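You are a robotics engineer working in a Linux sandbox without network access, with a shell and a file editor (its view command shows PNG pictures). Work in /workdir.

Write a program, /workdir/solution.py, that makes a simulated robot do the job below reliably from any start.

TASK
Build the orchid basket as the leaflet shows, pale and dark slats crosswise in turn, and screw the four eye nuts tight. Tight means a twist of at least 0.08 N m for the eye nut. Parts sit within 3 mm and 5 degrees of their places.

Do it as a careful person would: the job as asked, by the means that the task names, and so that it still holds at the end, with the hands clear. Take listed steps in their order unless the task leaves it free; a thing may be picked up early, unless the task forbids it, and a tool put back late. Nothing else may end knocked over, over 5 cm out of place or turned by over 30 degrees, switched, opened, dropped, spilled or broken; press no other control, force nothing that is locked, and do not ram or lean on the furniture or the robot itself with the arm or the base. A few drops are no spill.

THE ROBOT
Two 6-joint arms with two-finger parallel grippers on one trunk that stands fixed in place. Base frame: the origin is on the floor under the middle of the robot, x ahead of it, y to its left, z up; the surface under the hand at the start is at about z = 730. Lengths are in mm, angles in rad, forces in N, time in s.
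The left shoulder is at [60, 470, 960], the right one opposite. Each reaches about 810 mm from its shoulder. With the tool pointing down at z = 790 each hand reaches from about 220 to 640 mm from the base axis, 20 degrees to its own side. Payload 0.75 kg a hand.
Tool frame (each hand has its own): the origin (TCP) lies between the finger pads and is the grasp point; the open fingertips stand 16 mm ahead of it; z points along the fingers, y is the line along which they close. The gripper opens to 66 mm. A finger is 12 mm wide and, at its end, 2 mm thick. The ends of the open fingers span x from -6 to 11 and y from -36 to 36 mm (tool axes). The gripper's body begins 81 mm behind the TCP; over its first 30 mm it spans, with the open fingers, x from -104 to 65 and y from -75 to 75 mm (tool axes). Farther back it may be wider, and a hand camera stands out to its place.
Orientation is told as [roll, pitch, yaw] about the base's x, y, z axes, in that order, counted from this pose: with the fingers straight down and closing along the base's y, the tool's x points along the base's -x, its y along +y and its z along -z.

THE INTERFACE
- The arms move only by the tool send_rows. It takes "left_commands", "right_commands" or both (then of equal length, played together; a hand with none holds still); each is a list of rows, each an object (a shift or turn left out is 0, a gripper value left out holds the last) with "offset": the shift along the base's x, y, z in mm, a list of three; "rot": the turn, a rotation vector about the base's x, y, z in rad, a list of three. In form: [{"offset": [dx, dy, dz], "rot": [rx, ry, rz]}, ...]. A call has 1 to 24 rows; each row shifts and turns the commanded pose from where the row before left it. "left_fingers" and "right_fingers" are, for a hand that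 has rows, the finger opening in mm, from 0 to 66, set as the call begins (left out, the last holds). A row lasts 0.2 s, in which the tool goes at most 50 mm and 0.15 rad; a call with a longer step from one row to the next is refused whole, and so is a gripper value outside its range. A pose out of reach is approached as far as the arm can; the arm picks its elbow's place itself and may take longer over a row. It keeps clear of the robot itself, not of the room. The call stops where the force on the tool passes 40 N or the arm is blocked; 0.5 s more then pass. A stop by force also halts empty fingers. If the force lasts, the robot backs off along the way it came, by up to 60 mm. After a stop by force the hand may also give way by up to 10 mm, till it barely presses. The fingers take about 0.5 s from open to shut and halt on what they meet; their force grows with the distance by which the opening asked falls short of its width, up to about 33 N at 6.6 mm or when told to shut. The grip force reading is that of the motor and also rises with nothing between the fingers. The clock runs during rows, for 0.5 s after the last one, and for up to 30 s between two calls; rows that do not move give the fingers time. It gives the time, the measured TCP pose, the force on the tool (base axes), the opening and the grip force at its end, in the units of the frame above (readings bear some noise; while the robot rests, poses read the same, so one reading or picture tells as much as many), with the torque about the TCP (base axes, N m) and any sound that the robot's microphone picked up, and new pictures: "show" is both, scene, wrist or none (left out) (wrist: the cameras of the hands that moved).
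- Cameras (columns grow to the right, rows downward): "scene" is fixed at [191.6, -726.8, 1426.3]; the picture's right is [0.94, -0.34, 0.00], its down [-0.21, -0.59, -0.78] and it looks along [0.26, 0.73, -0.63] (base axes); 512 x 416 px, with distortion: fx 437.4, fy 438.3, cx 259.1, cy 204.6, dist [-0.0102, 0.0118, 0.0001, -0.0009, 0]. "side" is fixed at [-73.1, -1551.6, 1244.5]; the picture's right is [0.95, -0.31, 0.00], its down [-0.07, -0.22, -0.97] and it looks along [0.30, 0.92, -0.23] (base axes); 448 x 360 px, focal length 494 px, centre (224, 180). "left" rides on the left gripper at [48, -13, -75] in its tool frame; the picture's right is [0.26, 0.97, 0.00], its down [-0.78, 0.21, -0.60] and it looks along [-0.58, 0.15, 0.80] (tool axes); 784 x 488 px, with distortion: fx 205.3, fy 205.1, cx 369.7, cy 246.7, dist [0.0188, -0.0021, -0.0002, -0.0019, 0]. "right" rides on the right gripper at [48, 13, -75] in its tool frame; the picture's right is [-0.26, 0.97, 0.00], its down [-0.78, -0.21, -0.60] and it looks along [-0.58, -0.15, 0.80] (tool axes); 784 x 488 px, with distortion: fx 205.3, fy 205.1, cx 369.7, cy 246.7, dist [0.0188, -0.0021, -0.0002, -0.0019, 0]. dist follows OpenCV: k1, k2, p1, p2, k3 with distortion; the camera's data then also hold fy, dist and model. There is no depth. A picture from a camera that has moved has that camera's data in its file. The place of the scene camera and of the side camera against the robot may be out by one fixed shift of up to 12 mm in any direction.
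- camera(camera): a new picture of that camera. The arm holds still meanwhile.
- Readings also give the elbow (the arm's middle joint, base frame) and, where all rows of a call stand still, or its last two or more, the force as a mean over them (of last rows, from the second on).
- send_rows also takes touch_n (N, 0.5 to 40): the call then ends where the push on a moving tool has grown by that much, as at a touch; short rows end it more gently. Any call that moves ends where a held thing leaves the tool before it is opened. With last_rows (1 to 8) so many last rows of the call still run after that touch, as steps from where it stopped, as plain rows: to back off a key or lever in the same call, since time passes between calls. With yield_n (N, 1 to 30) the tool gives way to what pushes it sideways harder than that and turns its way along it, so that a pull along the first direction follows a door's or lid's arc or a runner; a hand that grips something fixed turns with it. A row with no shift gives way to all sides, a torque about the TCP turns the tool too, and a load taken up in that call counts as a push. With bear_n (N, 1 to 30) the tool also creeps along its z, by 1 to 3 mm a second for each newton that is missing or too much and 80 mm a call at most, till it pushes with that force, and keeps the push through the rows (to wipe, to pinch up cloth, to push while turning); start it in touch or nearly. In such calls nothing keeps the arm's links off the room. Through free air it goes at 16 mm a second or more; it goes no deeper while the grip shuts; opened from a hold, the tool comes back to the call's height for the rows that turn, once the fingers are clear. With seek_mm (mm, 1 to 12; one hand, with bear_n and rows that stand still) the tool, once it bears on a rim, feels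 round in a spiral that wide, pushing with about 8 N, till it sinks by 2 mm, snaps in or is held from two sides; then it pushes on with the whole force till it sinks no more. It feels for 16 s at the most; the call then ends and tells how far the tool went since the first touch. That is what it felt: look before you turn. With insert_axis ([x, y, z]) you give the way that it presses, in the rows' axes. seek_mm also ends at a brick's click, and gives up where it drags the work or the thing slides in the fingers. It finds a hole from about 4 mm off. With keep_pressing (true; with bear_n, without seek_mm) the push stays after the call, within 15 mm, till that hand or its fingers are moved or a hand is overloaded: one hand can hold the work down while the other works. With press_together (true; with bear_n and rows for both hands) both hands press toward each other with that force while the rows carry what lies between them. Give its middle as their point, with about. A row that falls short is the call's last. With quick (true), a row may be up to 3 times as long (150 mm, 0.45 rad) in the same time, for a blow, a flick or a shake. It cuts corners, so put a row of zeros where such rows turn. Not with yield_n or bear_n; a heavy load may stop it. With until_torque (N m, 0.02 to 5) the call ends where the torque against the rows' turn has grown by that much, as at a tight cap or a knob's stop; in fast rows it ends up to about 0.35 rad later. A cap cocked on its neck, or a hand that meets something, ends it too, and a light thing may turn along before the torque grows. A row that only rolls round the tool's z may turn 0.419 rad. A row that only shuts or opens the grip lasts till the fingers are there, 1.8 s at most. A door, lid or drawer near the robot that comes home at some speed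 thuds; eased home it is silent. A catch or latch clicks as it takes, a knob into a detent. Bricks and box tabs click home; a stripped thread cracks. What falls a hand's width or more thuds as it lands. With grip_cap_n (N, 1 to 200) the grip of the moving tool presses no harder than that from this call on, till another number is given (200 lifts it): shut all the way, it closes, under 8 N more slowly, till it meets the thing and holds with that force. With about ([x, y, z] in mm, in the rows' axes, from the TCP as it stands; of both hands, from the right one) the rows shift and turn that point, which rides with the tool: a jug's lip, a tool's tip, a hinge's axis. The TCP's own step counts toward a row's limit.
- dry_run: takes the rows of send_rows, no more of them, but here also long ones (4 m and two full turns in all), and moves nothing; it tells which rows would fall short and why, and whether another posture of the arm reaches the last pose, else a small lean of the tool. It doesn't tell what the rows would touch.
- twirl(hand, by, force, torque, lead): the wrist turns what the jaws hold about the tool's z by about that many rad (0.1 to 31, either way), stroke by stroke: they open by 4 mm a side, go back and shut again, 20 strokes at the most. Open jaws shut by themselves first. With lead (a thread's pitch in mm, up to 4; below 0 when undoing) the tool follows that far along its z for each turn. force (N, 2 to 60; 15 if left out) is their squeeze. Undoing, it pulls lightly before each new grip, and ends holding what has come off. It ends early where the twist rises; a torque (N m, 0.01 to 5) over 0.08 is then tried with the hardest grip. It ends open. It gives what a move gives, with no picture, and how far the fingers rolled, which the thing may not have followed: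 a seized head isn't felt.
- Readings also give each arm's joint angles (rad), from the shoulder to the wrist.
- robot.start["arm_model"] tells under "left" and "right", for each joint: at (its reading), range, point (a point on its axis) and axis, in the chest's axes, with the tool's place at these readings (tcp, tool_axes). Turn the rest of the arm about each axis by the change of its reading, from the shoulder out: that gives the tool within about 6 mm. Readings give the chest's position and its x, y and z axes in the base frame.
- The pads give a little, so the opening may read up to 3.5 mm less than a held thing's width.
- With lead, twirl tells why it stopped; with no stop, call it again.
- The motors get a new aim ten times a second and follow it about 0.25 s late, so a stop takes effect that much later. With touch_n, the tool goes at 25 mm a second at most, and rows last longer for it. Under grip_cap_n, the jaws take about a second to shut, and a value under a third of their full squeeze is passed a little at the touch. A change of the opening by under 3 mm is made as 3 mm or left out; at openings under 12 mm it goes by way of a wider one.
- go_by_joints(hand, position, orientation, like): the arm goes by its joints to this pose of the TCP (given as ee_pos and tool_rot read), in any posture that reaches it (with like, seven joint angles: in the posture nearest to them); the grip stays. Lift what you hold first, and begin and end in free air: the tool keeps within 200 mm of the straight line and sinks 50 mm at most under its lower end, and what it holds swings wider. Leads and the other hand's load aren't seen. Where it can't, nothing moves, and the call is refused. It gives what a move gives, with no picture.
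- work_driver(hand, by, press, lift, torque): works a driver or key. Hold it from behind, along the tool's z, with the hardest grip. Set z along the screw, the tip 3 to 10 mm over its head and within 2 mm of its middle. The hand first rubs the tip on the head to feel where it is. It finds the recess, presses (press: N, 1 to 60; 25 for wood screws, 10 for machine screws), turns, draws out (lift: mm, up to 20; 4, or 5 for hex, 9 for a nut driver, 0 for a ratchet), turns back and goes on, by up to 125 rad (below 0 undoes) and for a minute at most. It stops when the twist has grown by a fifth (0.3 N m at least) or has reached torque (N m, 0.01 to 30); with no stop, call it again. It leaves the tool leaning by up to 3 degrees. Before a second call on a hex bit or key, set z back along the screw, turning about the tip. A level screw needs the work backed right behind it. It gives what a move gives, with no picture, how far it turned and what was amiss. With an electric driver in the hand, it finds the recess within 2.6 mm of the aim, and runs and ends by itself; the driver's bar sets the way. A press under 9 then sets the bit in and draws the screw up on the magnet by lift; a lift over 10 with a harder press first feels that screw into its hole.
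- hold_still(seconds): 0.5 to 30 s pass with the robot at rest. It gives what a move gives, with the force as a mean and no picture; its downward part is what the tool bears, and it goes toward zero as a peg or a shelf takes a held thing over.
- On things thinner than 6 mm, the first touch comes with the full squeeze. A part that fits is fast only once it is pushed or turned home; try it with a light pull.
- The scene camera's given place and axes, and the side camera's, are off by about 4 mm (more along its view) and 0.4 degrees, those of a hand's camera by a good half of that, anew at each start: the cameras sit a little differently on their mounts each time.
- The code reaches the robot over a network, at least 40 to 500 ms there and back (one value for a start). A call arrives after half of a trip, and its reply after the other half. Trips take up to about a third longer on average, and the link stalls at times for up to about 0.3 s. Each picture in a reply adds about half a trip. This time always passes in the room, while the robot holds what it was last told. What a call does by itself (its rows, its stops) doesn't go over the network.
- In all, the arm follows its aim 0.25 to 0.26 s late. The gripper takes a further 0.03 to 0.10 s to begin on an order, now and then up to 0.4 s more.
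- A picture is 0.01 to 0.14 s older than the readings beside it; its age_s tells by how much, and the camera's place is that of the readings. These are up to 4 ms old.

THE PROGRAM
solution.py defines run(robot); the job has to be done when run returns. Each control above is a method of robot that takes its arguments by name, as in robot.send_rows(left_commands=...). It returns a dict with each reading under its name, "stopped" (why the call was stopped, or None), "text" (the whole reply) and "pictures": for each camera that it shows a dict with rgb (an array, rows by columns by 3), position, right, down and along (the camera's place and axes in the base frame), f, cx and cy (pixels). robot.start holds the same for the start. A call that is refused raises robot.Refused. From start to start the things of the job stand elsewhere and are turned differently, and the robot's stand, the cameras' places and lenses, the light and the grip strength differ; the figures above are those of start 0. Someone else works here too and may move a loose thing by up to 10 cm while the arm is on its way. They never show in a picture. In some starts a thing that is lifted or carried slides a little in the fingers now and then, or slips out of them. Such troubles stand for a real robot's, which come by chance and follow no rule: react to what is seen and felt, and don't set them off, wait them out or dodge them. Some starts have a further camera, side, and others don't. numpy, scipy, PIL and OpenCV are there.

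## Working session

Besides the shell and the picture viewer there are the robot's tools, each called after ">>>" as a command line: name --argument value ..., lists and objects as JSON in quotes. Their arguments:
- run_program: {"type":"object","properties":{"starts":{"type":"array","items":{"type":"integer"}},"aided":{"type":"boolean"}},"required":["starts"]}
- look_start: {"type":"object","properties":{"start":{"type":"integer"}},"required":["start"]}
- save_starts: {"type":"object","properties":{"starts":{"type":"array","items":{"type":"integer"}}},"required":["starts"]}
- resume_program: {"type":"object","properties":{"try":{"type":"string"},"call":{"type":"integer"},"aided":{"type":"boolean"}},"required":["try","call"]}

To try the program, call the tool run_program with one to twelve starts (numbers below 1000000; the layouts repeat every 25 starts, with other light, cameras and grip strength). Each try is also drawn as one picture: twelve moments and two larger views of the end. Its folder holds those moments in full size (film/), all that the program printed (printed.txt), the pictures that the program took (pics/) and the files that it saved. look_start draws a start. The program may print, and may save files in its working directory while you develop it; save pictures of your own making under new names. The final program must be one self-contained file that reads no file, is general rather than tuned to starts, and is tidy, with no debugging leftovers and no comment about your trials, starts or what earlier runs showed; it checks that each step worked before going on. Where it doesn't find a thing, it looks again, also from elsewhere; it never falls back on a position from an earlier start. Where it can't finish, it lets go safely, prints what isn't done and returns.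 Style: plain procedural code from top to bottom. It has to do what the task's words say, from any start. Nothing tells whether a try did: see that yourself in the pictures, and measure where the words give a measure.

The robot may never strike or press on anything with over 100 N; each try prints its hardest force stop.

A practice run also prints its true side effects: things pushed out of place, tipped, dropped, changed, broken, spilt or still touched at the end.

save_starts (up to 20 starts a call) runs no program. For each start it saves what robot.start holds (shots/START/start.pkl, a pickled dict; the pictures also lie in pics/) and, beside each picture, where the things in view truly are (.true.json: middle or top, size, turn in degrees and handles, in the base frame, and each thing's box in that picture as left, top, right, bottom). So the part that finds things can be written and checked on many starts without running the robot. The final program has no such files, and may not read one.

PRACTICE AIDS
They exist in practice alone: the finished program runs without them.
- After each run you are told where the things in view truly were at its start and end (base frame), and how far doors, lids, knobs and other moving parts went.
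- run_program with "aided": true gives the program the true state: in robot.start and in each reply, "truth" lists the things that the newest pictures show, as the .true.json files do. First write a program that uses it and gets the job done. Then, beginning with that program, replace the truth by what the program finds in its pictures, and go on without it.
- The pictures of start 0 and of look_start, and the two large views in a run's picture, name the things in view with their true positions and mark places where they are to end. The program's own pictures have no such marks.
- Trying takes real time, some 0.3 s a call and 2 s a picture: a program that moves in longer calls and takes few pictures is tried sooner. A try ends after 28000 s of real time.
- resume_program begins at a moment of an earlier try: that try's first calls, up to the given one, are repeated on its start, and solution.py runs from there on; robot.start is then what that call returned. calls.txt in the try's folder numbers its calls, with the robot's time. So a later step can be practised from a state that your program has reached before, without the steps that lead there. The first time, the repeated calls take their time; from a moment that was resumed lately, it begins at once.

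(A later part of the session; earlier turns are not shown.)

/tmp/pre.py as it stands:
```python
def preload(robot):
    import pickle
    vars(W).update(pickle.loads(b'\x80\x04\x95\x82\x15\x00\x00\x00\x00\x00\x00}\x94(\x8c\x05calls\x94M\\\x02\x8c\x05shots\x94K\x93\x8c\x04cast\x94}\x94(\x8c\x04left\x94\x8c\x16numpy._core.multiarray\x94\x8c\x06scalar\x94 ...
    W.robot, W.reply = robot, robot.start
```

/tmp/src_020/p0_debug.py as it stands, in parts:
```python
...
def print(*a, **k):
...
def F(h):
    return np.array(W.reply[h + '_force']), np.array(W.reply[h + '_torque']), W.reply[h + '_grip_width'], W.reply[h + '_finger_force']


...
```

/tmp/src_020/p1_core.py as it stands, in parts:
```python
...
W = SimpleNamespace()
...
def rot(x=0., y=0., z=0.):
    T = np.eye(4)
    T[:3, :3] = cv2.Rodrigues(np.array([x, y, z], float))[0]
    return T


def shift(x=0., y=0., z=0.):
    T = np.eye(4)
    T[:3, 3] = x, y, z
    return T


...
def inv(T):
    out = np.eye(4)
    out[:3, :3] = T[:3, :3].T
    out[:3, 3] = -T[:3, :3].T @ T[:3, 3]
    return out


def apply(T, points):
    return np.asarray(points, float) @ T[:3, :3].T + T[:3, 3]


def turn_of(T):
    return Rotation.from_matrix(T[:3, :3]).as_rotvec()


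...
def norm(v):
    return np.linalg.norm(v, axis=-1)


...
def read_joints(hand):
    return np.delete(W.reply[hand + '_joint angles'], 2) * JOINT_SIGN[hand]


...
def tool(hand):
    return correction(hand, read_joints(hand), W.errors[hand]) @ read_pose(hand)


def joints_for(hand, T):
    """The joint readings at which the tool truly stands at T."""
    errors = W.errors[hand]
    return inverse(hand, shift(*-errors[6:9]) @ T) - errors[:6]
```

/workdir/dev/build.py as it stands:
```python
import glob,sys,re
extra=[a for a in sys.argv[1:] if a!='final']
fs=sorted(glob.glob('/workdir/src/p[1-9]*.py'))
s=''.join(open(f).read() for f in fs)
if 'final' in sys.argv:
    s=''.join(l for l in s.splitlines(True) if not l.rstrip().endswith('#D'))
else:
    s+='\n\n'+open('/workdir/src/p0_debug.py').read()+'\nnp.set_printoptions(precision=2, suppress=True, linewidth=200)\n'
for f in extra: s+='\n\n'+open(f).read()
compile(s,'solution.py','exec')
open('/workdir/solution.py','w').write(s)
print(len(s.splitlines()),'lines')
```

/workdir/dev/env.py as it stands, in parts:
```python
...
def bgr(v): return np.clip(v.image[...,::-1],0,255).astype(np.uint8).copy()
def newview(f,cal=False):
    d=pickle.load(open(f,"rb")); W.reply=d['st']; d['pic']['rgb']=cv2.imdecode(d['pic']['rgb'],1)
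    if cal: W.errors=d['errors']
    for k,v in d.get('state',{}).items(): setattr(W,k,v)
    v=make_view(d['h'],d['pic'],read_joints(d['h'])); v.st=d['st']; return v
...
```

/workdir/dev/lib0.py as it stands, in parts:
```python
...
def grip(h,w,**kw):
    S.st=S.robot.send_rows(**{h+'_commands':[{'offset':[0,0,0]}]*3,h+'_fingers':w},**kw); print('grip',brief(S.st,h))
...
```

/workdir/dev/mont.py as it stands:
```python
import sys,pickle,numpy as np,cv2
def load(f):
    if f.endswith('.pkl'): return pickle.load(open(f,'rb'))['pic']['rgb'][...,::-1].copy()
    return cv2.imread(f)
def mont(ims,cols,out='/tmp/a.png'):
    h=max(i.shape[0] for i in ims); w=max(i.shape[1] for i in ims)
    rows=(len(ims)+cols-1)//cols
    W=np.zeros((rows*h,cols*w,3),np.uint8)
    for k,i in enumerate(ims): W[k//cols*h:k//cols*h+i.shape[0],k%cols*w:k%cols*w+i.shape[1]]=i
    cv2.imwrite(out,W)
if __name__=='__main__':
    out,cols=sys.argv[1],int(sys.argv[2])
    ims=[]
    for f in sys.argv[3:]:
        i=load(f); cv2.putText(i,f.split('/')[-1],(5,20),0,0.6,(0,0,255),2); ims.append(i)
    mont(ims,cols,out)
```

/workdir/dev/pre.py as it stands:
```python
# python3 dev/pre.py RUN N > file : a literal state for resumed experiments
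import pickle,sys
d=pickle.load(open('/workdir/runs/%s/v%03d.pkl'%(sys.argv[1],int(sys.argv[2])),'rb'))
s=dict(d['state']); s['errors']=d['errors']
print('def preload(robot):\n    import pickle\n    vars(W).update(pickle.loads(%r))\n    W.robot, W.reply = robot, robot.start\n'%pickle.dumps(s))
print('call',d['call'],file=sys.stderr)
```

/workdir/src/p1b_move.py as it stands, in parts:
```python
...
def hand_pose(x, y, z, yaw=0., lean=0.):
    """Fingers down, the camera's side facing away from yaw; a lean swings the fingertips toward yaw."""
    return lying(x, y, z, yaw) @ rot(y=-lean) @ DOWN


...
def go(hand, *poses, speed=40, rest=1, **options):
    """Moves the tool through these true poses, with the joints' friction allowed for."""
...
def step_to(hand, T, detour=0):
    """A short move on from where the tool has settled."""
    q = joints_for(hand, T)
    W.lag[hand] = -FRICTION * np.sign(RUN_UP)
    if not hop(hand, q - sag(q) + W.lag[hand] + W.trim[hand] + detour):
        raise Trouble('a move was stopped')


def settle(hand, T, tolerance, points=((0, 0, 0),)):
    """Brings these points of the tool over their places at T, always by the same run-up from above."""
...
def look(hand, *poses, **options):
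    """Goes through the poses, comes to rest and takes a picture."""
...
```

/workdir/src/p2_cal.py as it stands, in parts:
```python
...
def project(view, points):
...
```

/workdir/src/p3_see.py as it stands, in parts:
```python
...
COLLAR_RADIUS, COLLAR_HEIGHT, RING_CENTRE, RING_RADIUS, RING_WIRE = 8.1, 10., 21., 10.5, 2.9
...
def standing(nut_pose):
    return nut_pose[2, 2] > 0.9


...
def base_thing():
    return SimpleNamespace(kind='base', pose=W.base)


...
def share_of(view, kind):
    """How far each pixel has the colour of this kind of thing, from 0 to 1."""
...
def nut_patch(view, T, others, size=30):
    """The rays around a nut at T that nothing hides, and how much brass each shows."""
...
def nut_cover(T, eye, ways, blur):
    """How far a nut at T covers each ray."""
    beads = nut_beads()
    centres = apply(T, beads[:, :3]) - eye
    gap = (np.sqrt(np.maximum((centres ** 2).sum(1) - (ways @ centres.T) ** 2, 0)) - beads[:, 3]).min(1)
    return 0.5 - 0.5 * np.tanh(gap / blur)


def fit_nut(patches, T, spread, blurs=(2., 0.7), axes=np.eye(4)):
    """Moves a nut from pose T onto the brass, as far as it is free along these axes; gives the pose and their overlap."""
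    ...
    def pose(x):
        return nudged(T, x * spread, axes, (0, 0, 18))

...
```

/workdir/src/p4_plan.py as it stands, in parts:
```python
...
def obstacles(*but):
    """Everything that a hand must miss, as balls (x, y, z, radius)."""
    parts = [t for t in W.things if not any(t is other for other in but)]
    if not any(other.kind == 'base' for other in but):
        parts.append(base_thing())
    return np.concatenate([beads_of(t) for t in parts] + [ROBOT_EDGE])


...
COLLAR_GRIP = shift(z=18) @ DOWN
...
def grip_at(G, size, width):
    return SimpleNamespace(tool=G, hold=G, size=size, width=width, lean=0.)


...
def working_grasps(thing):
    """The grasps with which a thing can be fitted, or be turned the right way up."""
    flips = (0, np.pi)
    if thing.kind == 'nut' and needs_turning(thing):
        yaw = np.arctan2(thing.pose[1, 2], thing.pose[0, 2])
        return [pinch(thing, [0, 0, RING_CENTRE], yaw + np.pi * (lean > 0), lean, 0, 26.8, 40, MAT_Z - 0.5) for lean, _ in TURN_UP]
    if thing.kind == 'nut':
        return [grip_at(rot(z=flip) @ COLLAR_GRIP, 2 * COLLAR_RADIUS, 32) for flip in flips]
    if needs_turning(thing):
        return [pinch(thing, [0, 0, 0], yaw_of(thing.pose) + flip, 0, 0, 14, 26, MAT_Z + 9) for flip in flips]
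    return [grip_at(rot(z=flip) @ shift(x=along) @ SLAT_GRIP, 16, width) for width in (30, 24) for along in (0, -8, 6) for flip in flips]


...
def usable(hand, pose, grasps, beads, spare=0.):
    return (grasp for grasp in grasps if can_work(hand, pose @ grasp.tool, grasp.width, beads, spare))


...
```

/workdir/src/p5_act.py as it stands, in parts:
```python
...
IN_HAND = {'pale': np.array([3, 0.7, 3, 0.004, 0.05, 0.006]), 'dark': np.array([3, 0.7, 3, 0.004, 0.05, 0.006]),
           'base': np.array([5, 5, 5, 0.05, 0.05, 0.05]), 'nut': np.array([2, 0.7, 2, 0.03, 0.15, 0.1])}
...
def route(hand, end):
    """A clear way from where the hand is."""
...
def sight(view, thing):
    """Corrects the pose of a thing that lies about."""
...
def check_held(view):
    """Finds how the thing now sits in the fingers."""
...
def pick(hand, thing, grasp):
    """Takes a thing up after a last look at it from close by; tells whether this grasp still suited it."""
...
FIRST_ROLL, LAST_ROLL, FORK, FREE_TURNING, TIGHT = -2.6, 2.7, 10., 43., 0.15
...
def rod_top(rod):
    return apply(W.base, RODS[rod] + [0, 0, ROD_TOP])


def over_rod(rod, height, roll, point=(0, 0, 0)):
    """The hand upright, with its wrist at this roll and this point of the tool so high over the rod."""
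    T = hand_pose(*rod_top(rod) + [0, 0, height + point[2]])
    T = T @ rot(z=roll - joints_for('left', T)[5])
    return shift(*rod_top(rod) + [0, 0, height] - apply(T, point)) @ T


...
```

```bash
cd /workdir; cat > /tmp/n1.py <<'E'
exec(open('/workdir/dev/env.py').read())
ims=[]
for n in (150,151,152,153):
    v=newview('/workdir/runs/021_start44/v%03d.pkl'%n,True)
    here=tool('left'); held=W.held
    T=here@held.first
    patch=nut_patch(v,T,[])
    T1,met=fit_nut([patch],T,IN_HAND['nut'],axes=here)
    T2,met2=fit_nut([patch],T,np.array([2,0.7,0.02,0.03,0.15,0.1]),axes=here)
    print(n,'first',held.first[:3,3],'free',(inv(here)@T1)[:3,3],turn_of(inv(T)@T1),met,'fixed z',(inv(here)@T2)[:3,3],turn_of(inv(T)@T2),met2, 'cam',apply(inv(here),v.pose[:3,3]))
    c=project(v,apply(T,[0,0,15])).astype(int); k=4; h=60
    crop=lambda im: cv2.resize(im[c[1]-h:c[1]+h,c[0]-h:c[0]+h],None,fx=k,fy=k,interpolation=cv2.INTER_CUBIC)
    a=crop(bgr(v)); b=crop(np.dstack([(share_of(v,'nut')*255*v.free).astype(np.uint8)]*3))
    # contour of model
    yy,xx=np.mgrid[0:2*h*k,0:2*h*k]; px=np.stack([(xx+.5)/k-.5+c[0]-h,(yy+.5)/k-.5+c[1]-h],-1).reshape(-1,1,2).astype(np.float64)
    un=cv2.undistortPoints(px,v.K,v.dist).reshape(-1,2); ways=np.c_[un,np.ones(len(un))]@v.pose[:3,:3].T; ways/=norm(ways)[:,None]
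    for TT,col in ((T1,(0,0,255)),(T2,(0,255,0))):
        cov=(nut_cover(TT,v.pose[:3,3],ways,0.5).reshape(xx.shape)>0.5).astype(np.uint8)
        cs,_=cv2.findContours(cov,cv2.RETR_LIST,cv2.CHAIN_APPROX_NONE)
        cv2.drawContours(b,cs,-1,col,1)
        if col[1]: cv2.drawContours(a,cs,-1,col,1)
    ims.append(np.vstack([a,b]))
cv2.imwrite('/tmp/a.png',np.hstack(ims))
E
python3 /tmp/n1.py
```

```text
150 first [ 0.86  0.   18.03] free [ 1.46 -0.16 15.77] [ 0.01  0.01 -0.04] 0.8740959255914655 fixed z [ 0.76 -0.03 18.01] [ 0.03 -0.04 -0.06] 0.864696103228306 cam [ 47.21 -12.38 -72.7 ]
151 first [ 0.86  0.   18.03] free [ 2.63 -0.43 15.56] [ 0.02 -0.05 -0.36] 0.8901225679127394 fixed z [ 1.67 -0.11 17.95] [ 0.03 -0.09 -0.37] 0.8745034256675265 cam [ 47.43 -12.43 -72.56]
152 first [ 0.86  0.   18.03] free [ 2.23 -0.48 15.52] [ 0.03 -0.07 -0.38] 0.8898913874983383 fixed z [ 1.23 -0.19 17.92] [ 0.05 -0.1  -0.39] 0.8779464714105196 cam [ 47.41 -12.52 -72.46]
153 first [ 0.86  0.   18.03] free [-0.45 -0.78 12.88] [ 0.04 -0.13 -0.3 ] 0.8917216939982071 fixed z [-2.49  0.12 17.52] [ 0.06 -0.23 -0.34] 0.8511610601283185 cam [ 47.36 -12.54 -72.2 ]
```

View /tmp/a.png

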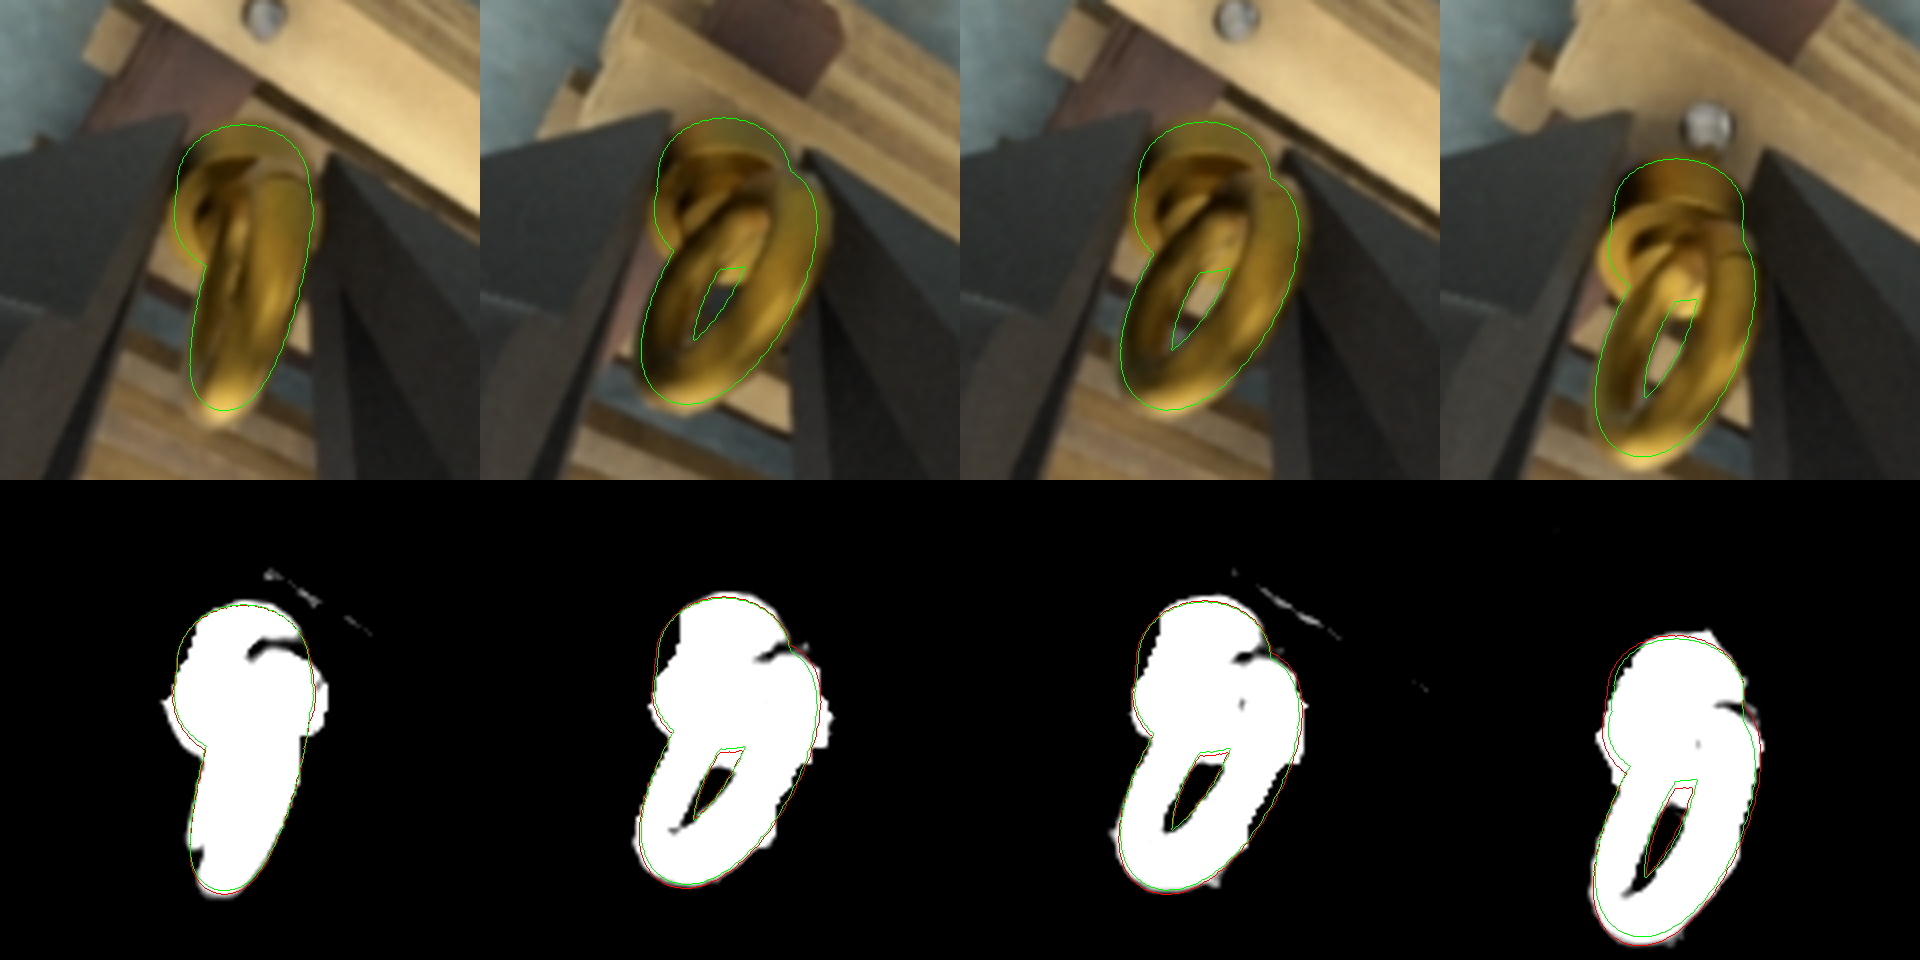

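```bash
cd /workdir; grep -l "seek_mm" dev/*.py dev/old/* dev/old/*/* dev/src_016/* runs/*/solution.py 2>/dev/null; echo ---; grep -l "twirl" dev/*.py runs/*/solution.py 2>/dev/null; echo ---;  grep -l "bear_n" dev/*.py runs/*/solution.py 2>/dev/null; for s in 42 48 50 49; do echo == $s; grep -E "== start nut|^lag|MISS nut|nut gap|TROUBLE|held nut" runs/020_start$s/log.txt | sed -n '/start nut/,$p' | cut -c1-150 | head -50; done
```

```text
---
---
== 42
== start nut 3
held nut [  0.55  -0.06   0.48 -30.1  -25.44 -42.35] 0.9 (array([ 9.5, -7.5, -1.2]), array([ 0.13,  0.23, -0.03]), 5.3, 20.4)
lag 2.86871500440634 [ 0.  -0.1  8.6]
held nut [   3.69    0.49    0.34  -13.05 -139.65    0.85] 0.93 (array([ 0. , -0.1,  8.6]), array([ 0.16,  0.27, -0.07]), 5.3, 21.0)
nut gap [ 0.28  3.6  -0.4 ] [ 0.03 -0.13  0.99]
MISS nut
held nut [   4.07    0.48    0.69  -15.38 -157.97  -12.33] 0.93 (array([ 8.6, -9. , -1.6]), array([0.14, 0.04, 0.03]), 5.3, 21.1)
lag 2.302227678999884 [ 2.7 -0.5 12.9]
held nut [   3.37    0.63    0.78  -15.88 -133.34   -8.57] 0.92 (array([ 2.7, -0.5, 12.9]), array([0.13, 0.31, 0.  ]), 5.3, 21.0)
nut gap [ 0.64 -1.13 -0.35] [ 0.03 -0.13  0.99]
MISS nut
held nut [   4.02    0.39    0.9   -14.93 -156.39  -32.83] 0.93 (array([ 9.7, -9.1, -1.6]), array([0.17, 0.2 , 0.04]), 5.3, 21.0)
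lag 2.7085926398743823 [ 3.1 -1.6 13.8]
held nut [   3.53    0.69    0.74   -9.22 -145.16  -15.06] 0.93 (array([ 3.1, -1.6, 13.8]), array([0.13, 0.31, 0.02]), 5.3, 21.1)
nut gap [ 0.55 -0.7  -0.41] [ 0.04 -0.14  0.99]
MISS nut
held nut [   3.39    0.58    0.88  -15.59 -130.68  -21.41] 0.92 (array([ 9. , -8. , -1.5]), array([0.18, 0.22, 0.02]), 5.3, 21.4)
lag 2.453641703891776 [0.5 0.8 9.7]
held nut [   3.93    0.39    0.7   -15.53 -159.17  -14.87] 0.93 (array([0.5, 0.8, 9.7]), array([0.13, 0.28, 0.01]), 5.3, 20.9)
nut gap [-0.06  0.56 -0.45] [ 0.04 -0.15  0.99]
MISS nut
TROUBLE a nut does not go on 870
== start nut 3
held nut [  0.17  -0.13   0.36  22.17  22.16 -37.08] 0.91 (array([ 9.4, -7.7, -1.2]), array([ 0.05,  0.15, -0.01]), 5.3, 20.9)
lag 1.5822684702742436 [ 0.4  0.2 10.6]
held nut [  0.25  -0.24   0.34  14.28   9.43 -73.43] 0.9 (array([ 0.4,  0.2, 10.6]), array([0.09, 0.31, 0.01]), 5.3, 21.2)
nut gap [ 0.72  0.07 -1.31] [-0.01 -0.02  1.  ]
TROUBLE a part is not where it was 1060
held nut [-0.73  0.35  1.13  6.52 13.24 40.45] 0.9 (array([  8.8, -10.7,  -7. ]), array([ 0.05, -0.26,  0.16]), 27.4, 20.6)
== start nut 1
held nut [ -0.66   0.23   0.23  32.66  26.16 -40.83] 0.89 (array([ 1. , -0.9,  3.7]), array([ 0.11,  0.26, -0.01]), 5.3, 20.9)
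lag 2.8532361612138857 [ 1.5  0.8 11. ]
held nut [ -2.08  -0.24   0.77  19.95  73.61 -27.85] 0.91 (array([ 1.5,  0.8, 11. ]), array([0.03, 0.39, 0.04]), 5.3, 21.1)
nut gap [ 3.17 -1.21  0.32] [ 0.03 -0.07  1.  ]
MISS nut
held nut [ -1.65  -0.11   0.28  22.48  58.49 -33.41] 0.9 (array([11.4, -5.2, -0.9]), array([0.01, 0.22, 0.06]), 5.3, 20.7)
lag 2.1104712090444764 [ 2.8  0.  10.6]
held nut [-0.97  0.05  0.67 21.98 37.84 -8.21] 0.9 (array([ 2.8,  0. , 10.6]), array([0.03, 0.35, 0.02]), 5.7, 20.5)
nut gap [ 0.11  0.72 -0.65] [ 0.01 -0.05  1.  ]
MISS nut
held nut [  0.24   0.15   0.79  28.47 -15.71 -32.12] 0.9 (array([11.9, -5.1, -1.2]), array([0.16, 0.21, 0.01]), 5.3, 20.9)
lag 2.431790654391193 [ 4.5 -0.9 13.8]
held nut [ -1.    -0.25   0.84  19.64  26.88 -44.42] 0.9 (array([ 4.5, -0.9, 13.8]), array([ 0.03,  0.31, -0.02]), 5.3, 20.7)
nut gap [ 0.56  0.66 -0.46] [-0.   -0.03  1.  ]
MISS nut
held nut [  0.22  -0.05   1.22  37.37  -5.42 -13.36] 0.9 (array([11.8, -4.1, -2.4]), array([ 0.16,  0.23, -0.06]), 5.3, 20.9)
lag 2.720766592482505 [ 2.3  0.6 12.7]
held nut [ -1.09  -0.22   0.89  20.04  38.5  -26.17] 0.9 (array([ 2.3,  0.6, 12.7]), array([ 0.02,  0.33, -0.03]), 5.3, 20.8)
nut gap [ 0.45  0.88 -0.53] [ 0.   -0.04  1.  ]
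MISS nut
== 48
== start nut 3
held nut [ -0.04  -0.11   0.44  29.33  11.4  -34.49] 0.89 (array([ 5.9, -2.6, -2.5]), array([ 0.02, -0.02,  0.  ]), 5.3, 33.2)
lag 2.3120926145170415 [ 0.8 -0.1 13.5]
held nut [  0.09  -0.09   0.71  27.3   -1.34 -37.23] 0.89 (array([ 0.8, -0.1, 13.5]), array([ 0.07,  0.39, -0.02]), 5.3, 33.3)
nut gap [ 0.42 -0.14 -0.43] [-0.03 -0.02  1.  ]
MISS nut
held nut [  1.22  -0.08   0.82  34.88 -27.92 -14.42] 0.88 (array([11.1, -6.8, -2.2]), array([ 0.26,  0.22, -0.01]), 5.1, 33.1)
lag 2.4085461339839185 [ 4.  -1.3 15.4]
held nut [ -0.36  -0.25   0.89  20.49  12.15 -36.71] 0.9 (array([ 4. , -1.3, 15.4]), array([0.04, 0.41, 0.03]), 5.1, 32.7)
nut gap [ 0.12 -0.12 -0.4 ] [-0.02 -0.02  1.  ]
MISS nut
held nut [  1.     0.02   0.6   26.13 -17.14  -5.82] 0.88 (array([11.5, -5.6, -1.3]), array([0.23, 0.24, 0.01]), 5.1, 33.2)
lag 2.633145949279651 [-1.1  0.7 12.2]
held nut [  0.17  -0.22   0.82  25.3    4.24 -36.43] 0.9 (array([-1.1,  0.7, 12.2]), array([0.12, 0.3 , 0.04]), 5.3, 32.8)
nut gap [ 0.18 -0.39  0.27] [-0.02 -0.02  1.  ]
MISS nut
held nut [  1.39   0.22   0.18  25.96 -31.71 -15.68] 0.88 (array([ 9.2, -4.9, -2.9]), array([0.18, 0.17, 0.01]), 5.1, 32.5)
lag 2.5748126202321373 [ 1.8 -0.7 13.1]
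held nut [  0.02   0.03   0.35  16.59  -5.05 -51.09] 0.9 (array([ 1.8, -0.7, 13.1]), array([0.04, 0.35, 0.06]), 5.3, 33.2)
nut gap [-0.06 -0.63  0.01] [-0.02 -0.01  1.  ]
MISS nut
TROUBLE a nut does not go on 729
== start nut 3
held nut [-0.5  -0.24  0.89 30.95 20.83 -5.47] 0.89 (array([ 1.8, -1.2, -5.5]), array([-0.13, -0.27,  0.  ]), 5.1, 32.5)
lag 2.4716453039841326 [ 0.3  0.5 13.8]
held nut [ -0.36  -0.12   0.92  22.67   6.67 -20.57] 0.91 (array([ 0.3,  0.5, 13.8]), array([0.09, 0.42, 0.03]), 5.1, 33.0)
nut gap [ 0.29 -0.2  -0.43] [-0.02 -0.02  1.  ]
MISS nut
held nut [  1.88   0.07   0.81  34.11 -59.52 -15.94] 0.89 (array([10.8, -5.4, -0.4]), array([ 0.18,  0.24, -0.01]), 5.1, 33.1)
lag 2.274253082462792 [ 4.8 -1.6 16.1]
held nut [ -0.33  -0.14   0.68  24.86   7.23 -23.97] 0.9 (array([ 4.8, -1.6, 16.1]), array([0.06, 0.37, 0.02]), 5.1, 32.8)
nut gap [ 0.7   0.27 -0.47] [-0.02 -0.02  1.  ]
MISS nut
held nut [  1.17   0.03   0.6   31.22 -30.95 -32.95] 0.89 (array([11.1, -5.1, -0.9]), array([0.08, 0.27, 0.02]), 5.1, 32.8)
lag 2.3204266844035146 [ 3.4 -0.8 16.7]
held nut [ -0.22  -0.07   0.53  20.35   1.08 -31.8 ] 0.9 (array([ 3.4, -0.8, 16.7]), array([0.06, 0.41, 0.07]), 5.1, 33.1)
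nut gap [ 0.35 -0.4  -0.64] [-0.02 -0.01  1.  ]
MISS nut
held nut [  1.32   0.14   0.5   31.14 -35.55 -31.86] 0.89 (array([11.6, -5.1, -1.9]), array([0.23, 0.23, 0.  ]), 5.1, 32.8)
lag 2.392403989250056 [ 5.1 -1.6 14.3]
held nut [ -0.14  -0.23   0.72  22.32   5.23 -18.94] 0.9 (array([ 5.1, -1.6, 14.3]), array([0.05, 0.39, 0.03]), 5.1, 33.5)
nut gap [ 0.33 -0.67 -0.02] [-0.02 -0.02  1.  ]
MISS nut
TROUBLE a nut does not go on 810
== start nut 3
held nut [ -0.38  -0.01   0.94 -32.05   6.8  -34.03] 0.88 (array([ 7.2, -3.9, -3.9]), array([-0.05, -0.27, -0.02]), 5.3, 32.6)
lag 3.6820633020333844 [ 0.9 -0.4 10.5]
held nut [  0.74   0.26   0.5  -26.22 -43.37 -22.51] 0.89 (array([ 0.9, -0.4, 10.5]), array([0.15, 0.42, 0.02]), 5.3, 33.1)
nut gap [ 6.29 -2.67  0.63] [-0.01 -0.05  1.  ]
MISS nut
== 50
== start nut 3
held nut [ -0.89   0.27   0.47  20.65  21.12 -23.17] 0.9 (array([10.6, -5.8,  0. ]), array([ 0.11,  0.17, -0.02]), 5.2, 22.6)
lag 1.5614064711051014 [ 2.6 -0.7 12.6]
held nut [ -0.79   0.17   0.54  14.93  14.3  -43.48] 0.91 (array([ 2.6, -0.7, 12.6]), array([0.04, 0.26, 0.  ]), 5.2, 23.4)
nut gap [ 0.68  0.29 -2.04] [-0.01 -0.02  1.  ]
TROUBLE the fingers have missed a nut 716
held nut [ -5.2    0.64   2.05 -94.2  236.79  98.61] 0.85 (array([ 4.5, -9.9, -4.9]), array([0.2 , 0.02, 0.12]), 25.6, 23.4)
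== start nut 1
held nut [-2.43  0.5   0.72 21.23 60.89 10.43] 0.9 (array([-9.1, -0.4, -3. ]), array([ 0.03, -0.23, -0.04]), 5.5, 23.0)
lag 2.896192185096993 [ 3.1 -0.3 12.8]
held nut [ -4.06  -0.1    1.58  17.18 118.81   8.67] 0.94 (array([ 3.1, -0.3, 12.8]), array([ 0.04,  0.28, -0.05]), 5.7, 23.1)
nut gap [-1.43  1.82  1.3 ] [ 0.08 -0.08  0.99]
MISS nut
held nut [ -3.77  -0.18   1.52  16.64 105.7    6.75] 0.94 (array([11.4, -0.9, -0.5]), array([-0.03,  0.25,  0.04]), 5.5, 23.3)
lag 3.496683600433016 [ 2.6  0.4 13.9]
held nut [ -4.16  -0.1    1.65  19.41 123.63   8.5 ] 0.94 (array([ 2.6,  0.4, 13.9]), array([-0.01,  0.27,  0.01]), 5.5, 23.1)
nut gap [ 0.39 -0.21  0.83] [ 0.08 -0.09  0.99]
MISS nut
held nut [-3.72  0.13  1.43 23.15 93.52  2.88] 0.94 (array([10.6, -1.7, -1. ]), array([0.07, 0.24, 0.03]), 5.5, 23.7)
lag 3.3947790942587517 [ 3.1  1.  13.8]
held nut [ -4.85  -0.01   1.55  15.18 141.15   6.6 ] 0.94 (array([ 3.1,  1. , 13.8]), array([-0.01,  0.26,  0.03]), 5.5, 23.0)
nut gap [ 0.06 -0.15  0.73] [ 0.1  -0.09  0.99]
MISS nut
held nut [ -3.49  -0.01   1.43  18.79  83.91 -23.  ] 0.94 (array([10.5, -0.8, -1.1]), array([ 0.02,  0.21, -0.02]), 5.5, 23.0)
lag 2.3968141194857253 [3.1 0.5 9.6]
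held nut [ -4.05  -0.1    1.5   15.08 119.69  14.22] 0.94 (array([3.1, 0.5, 9.6]), array([-0.01,  0.22,  0.01]), 5.5, 22.8)
nut gap [ 0.38  0.11 -0.59] [ 0.08 -0.08  0.99]
MISS nut
TROUBLE a nut does not go on 942
== start nut 1
held nut [  2.2   -0.07   0.9  -13.44 -58.02   1.84] 0.9 (array([-9.2, -0.6, -2.3]), array([-0.02, -0.12, -0.01]), 5.5, 23.4)
lag 2.679928101729047 [ 2.7  0.1 12.4]
held nut [   4.58    0.23    1.41  -15.38 -156.23    2.52] 0.92 (array([ 2.7,  0.1, 12.4]), array([-0.02,  0.33,  0.  ]), 5.5, 23.0)
nut gap [-2.86  3.11  0.91] [ 0.11 -0.11  0.99]
MISS nut
held nut [   3.86   -0.2     1.23  -19.16 -106.74   -1.93] 0.92 (array([11.5, -2.2, -0.6]), array([ 0.11,  0.26, -0.05]), 5.5, 22.8)
lag 3.0082783315727966 [ 2.9  0.7 15.1]
held nut [   4.03    0.25    1.52  -17.05 -145.13   13.61] 0.92 (array([ 2.9,  0.7, 15.1]), array([-0.06,  0.3 , -0.01]), 5.5, 22.8)
nut gap [ 0.74 -0.1   0.59] [ 0.1  -0.1   0.99]
MISS nut
held nut [  3.06  -0.02   1.26 -20.19 -84.15   5.2 ] 0.95 (array([10.1, -2. , -0.2]), array([0.08, 0.22, 0.01]), 5.5, 22.9)
lag 3.06352898247178 [ 2.  -0.1 12.9]
held nut [   4.71    0.11    1.49  -15.28 -152.57    6.43] 0.93 (array([ 2. , -0.1, 12.9]), array([-0.05,  0.27, -0.01]), 5.5, 22.5)
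nut gap [-0.1   0.88  0.57] [ 0.11 -0.1   0.99]
MISS nut
held nut [   3.51    0.09    1.43  -15.4  -103.95   -0.27] 0.95 (array([10.9, -2.1, -0.1]), array([ 0.11,  0.23, -0.01]), 5.5, 22.8)
lag 3.2350428357677856 [ 4.   0.8 14.1]
held nut [   4.54    0.23    1.57  -15.8  -154.11   20.46] 0.93 (array([ 4. ,  0.8, 14.1]), array([-0.03,  0.3 ,  0.02]), 5.5, 23.5)
nut gap [-0.    0.18  0.57] [ 0.11 -0.1   0.99]
MISS nut
== 49
== start nut 3
held nut [ -0.5    0.31   0.9  -23.83  18.62  -4.73] 0.89 (array([10.2, -6.4, -1.4]), array([ 0.07,  0.12, -0.03]), 5.3, 28.1)
lag 1.6191401138451056 [ 3.7 -1.3 12.7]
held nut [ -0.23  -0.12   0.83 -22.25  29.83 -38.34] 0.93 (array([ 3.7, -1.3, 12.7]), array([0.14, 0.36, 0.02]), 5.3, 27.8)
nut gap [ 0.39  0.48 -1.69] [-0.03  0.01  1.  ]
held nut [ -1.66   5.4    0.15  66.07 144.31 -89.59] 0.86 (array([-6.8,  9.2,  1.6]), array([-0.14, -0.19, -0.04]), 25.1, 28.0)
held nut [ -0.85   0.58  -2.28 -58.19  15.71 -22.09] 0.87 (array([ 4.6, -6.4, -3. ]), array([ 0.11, -0.01, -0.12]), 27.1, 27.9)
held nut [  -5.98    1.75    1.42 -109.63  249.23  100.57] 0.84 (array([0.5, 0.3, 1.5]), array([-0.28,  0.11, -0.08]), 25.4, 27.6)
== start nut 1
held nut [ -1.13   0.15   0.67  32.95  51.55 -35.64] 0.85 (array([-0.5, -0.6, -1.4]), array([ 0.13,  0.28, -0.06]), 5.6, 27.4)
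lag 1.2670864909263173 [ 0.8  0.9 10.7]
held nut [ -0.68   0.17   0.56  26.78  33.9  -43.51] 0.87 (array([ 0.8,  0.9, 10.7]), array([0.06, 0.42, 0.02]), 5.6, 28.2)
nut gap [ 0.26  0.71 -1.85] [ 0.   -0.04  1.  ]
held nut [  0.1    2.23  -3.58 -32.22  22.13  23.  ] 0.89 (array([-5. , -5.3,  2.3]), array([-0.07,  0.18, -0.07]), 27.1, 28.0)
held nut [-0.65  1.15  0.54 24.06 15.32 32.48] 0.89 (array([ 10.6, -11. ,  -7.7]), array([ 0.02, -0.22,  0.1 ]), 27.1, 28.1)
== start nut 2
held nut [ -0.74   0.07   0.51  23.93  41.18 -47.  ] 0.91 (array([ 7.9, -6.7, -1.5]), array([ 0.1 ,  0.01, -0.09]), 5.6, 27.7)
lag 1.2567542560674383 [ 0.7 -0.6 15.2]
held nut [  0.12   0.26   0.24  28.53  14.94 -48.99] 0.88 (array([ 0.7, -0.6, 15.2]), array([0.22, 0.33, 0.02]), 5.6, 27.6)
nut gap [-0.01  0.33 -2.31] [-0.02 -0.03  1.  ]
held nut [ -0.4    2.26  -3.37 -41.82  57.39   3.91] 0.89 (array([-5.1, -5.7,  1.8]), array([-0.09,  0.2 , -0.11]), 27.1, 27.8)
held nut [ -2.51   0.27   0.85 -23.87 106.28  45.71] 0.89 (array([  9.9, -11.4,  -5.9]), array([ 0.05, -0.17,  0.01]), 26.7, 28.5)
== start nut 0
held nut [-1.79  0.29  0.14 27.44 75.11 92.69] 0.8 (array([ 0.2, -0.7,  5.2]), array([ 0.16,  0.3 , -0.02]), 5.6, 27.8)
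lag -0.8670001296744658 [1.6 1.5 3.7]
held nut [-1.46  0.33 -0.1  28.41 49.38 75.24] 0.75 (array([1.6, 1.5, 3.7]), array([-0.07,  0.16, -0.02]), 5.9, 29.2)
nut gap [-0.49  1.33 -3.89] [ 0.02 -0.05  1.  ]
```

```bash
cd /workdir; python3 - <<'E'
import re
p='src/p4_plan.py'; s=open(p).read()
s=s.replace("grip_at(rot(z=flip) @ COLLAR_GRIP, 2 * COLLAR_RADIUS, 32)","grip_at(rot(z=flip + np.pi / 10) @ COLLAR_GRIP, 2 * COLLAR_RADIUS, 32)")
open(p,'w').write(s)
E
cat > dev/e11.py <<'E'
def run(robot):
    global RUN_UP
    preload(robot)
    T = hand_pose(441, 150, 930)
    T = T @ rot(z=-2.6 - joints_for('left', T)[5])
    go('left', shift(z=150) @ tool('left'), T)
    def show(tag):
        print(tag, tool('left')[:3, 3] - T[:3, 3], (read_joints('left') - joints_for('left', T)) * 1000)
    for T in (T, hand_pose(330, 420, 850)):
        go('left', shift(z=30) @ T, T)
        for RUN_UP in (np.array([0.01, -0.057, -0.02, -0.012, 0.026, 0.02]), np.array([0.01, -0.065, -0.024, -0.01, 0.034, 0.02])):
            print('RUN_UP', RUN_UP)
            for k in range(4):
                step_to('left', T, RUN_UP); show('up')
                step_to('left', T); show('  at')
                if k % 2: step_to('left', shift(z=-10) @ T); show('    down')
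    RUN_UP = np.array([0.01, -0.06, -0.022, -0.011, 0.03, 0.02])
    nut = min((t for t in W.things if t.kind == 'nut' and standing(t.pose)), key=lambda t: norm(t.pose[:2, 3] - [342, 400]))
    grasp = min(list(usable('left', nut.pose, working_grasps(nut), obstacles(nut), 2)), key=lambda g: abs(joints_for('left', nut.pose @ g.tool)[5]))
    pick('left', nut, grasp)
    IN_HAND['nut'] = np.array([2, 0.7, 0.03, 0.03, 0.15, 0.1])
    held, rod = W.held, 3
    def over(height, off=(0, 0)):
        return over_rod(rod, height, FIRST_ROLL, held.grip[:3, 3]) @ shift(*off)
    def gap_in(view, tag):
        check_held(view)
        sight(view, base_thing())
        here = tool('left')
        print('##', tag, 'gap(tool axes)', (nut.pose[:3, 3] - rod_top(rod)) @ here[:3, :3], 'rod', rod_top(rod), 'grip', held.grip[:3, 3], held.grip[:3, 2], F('left')[0])
    gap_in(look('left', *route('left', over(25) @ shift(x=-12)), speed=35), 'above')
    for off in ((0, 0), (1, 0), (-1, 0), (0, 1), (0, -1), (2, 0), (-2, 0), (0, 2), (0, -2), (3, 0), (-3, 0)):
        print('#### offset', off)
        settle('left', over(12, off), 1.5, [held.grip[:3, 3]])
        settle('left', over(5, off), 0.4, [held.grip[:3, 3]])
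        gap_in(look('left'), 'near')
        for h in (0, -4):
            T = over(h, off)
            step_to('left', T)
            print('lag', h, (tool('left')[:3, 3] - T[:3, 3]) @ T[:3, :3], F('left')[0])
            if h: gap_in(look('left'), 'down')
        step_to('left', over(10, off), RUN_UP)
        gap_in(look('left', over(25) @ shift(x=-12)), 'above')
E
python3 dev/pre.py 020_start44 147 > /tmp/pre.py; python3 dev/build.py /tmp/pre.py dev/e11.py
```

```text
1878 lines
call 604
```

>>> resume_program --try "020_start44" --call 604

```text
start 44: the program ran to its end; ended at 1187 s after 191 calls; force stops 0; side effects: basket nut is still touched; picture: runs/023_start44/film.png
truly, at the start (base frame, mm): basket base middle [490.0, 30.0, 798.0], turned -90.0 degrees; pale slat middle [454.0, 152.0, 746.0], turned -7.0 degrees; pale slat middle [520.0, -203.0, 746.0], turned 0.0 degrees; pale slat middle [520.0, 351.0, 746.0], turned 0.0 degrees; pale slat middle [357.0, 30.0, 746.0], turned -90.0 degrees; dark slat middle [520.0, -115.0, 746.0], turned 0.0 degrees; dark slat middle [520.0, 307.0, 746.0], turned 0.0 degrees; pale slat middle [520.0, -159.0, 746.0], turned 0.0 degrees; pale slat middle [520.0, 395.0, 746.0], turned 0.0 degrees; dark slat middle [313.0, 30.0, 746.0], turned -90.0 degrees; dark slat middle [520.0, 263.0, 746.0], turned 0.0 degrees; pale slat middle [520.0, -291.0, 746.0], turned 0.0 degrees; pale slat middle [520.0, 439.0, 746.0], turned 0.0 degrees; dark slat middle [520.0, 219.0, 746.0], turned 0.0 degrees; dark slat middle [520.0, -379.0, 746.0], turned 0.0 degrees; pale slat middle [520.0, -247.0, 746.0], turned 0.0 degrees
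truly, at the end (base frame, mm): basket base middle [367.0, 216.0, 798.0], turned -93.0 degrees; pale slat middle [363.0, 145.0, 760.0], turned -3.0 degrees; pale slat middle [371.0, 288.0, 816.0], turned -3.0 degrees; pale slat middle [365.0, 193.0, 760.0], turned -3.0 degrees; pale slat middle [368.0, 241.0, 760.0], turned -3.0 degrees; dark slat middle [295.0, 220.0, 830.0], turned -93.0 degrees; dark slat middle [439.0, 213.0, 802.0], turned -93.0 degrees; pale slat middle [363.0, 145.0, 788.0], turned -3.0 degrees; pale slat middle [371.0, 289.0, 760.0], turned -3.0 degrees; dark slat middle [295.0, 220.0, 774.0], turned -93.0 degrees; dark slat middle [295.0, 220.0, 802.0], turned -93.0 degrees; pale slat middle [371.0, 288.0, 844.0], turned -3.0 degrees; pale slat middle [370.0, 289.0, 788.0], turned -3.0 degrees; dark slat middle [439.0, 213.0, 774.0], turned -93.0 degrees; dark slat middle [439.0, 213.0, 830.0], turned -93.0 degrees; pale slat middle [363.0, 145.0, 816.0], turned -3.0 degrees
```

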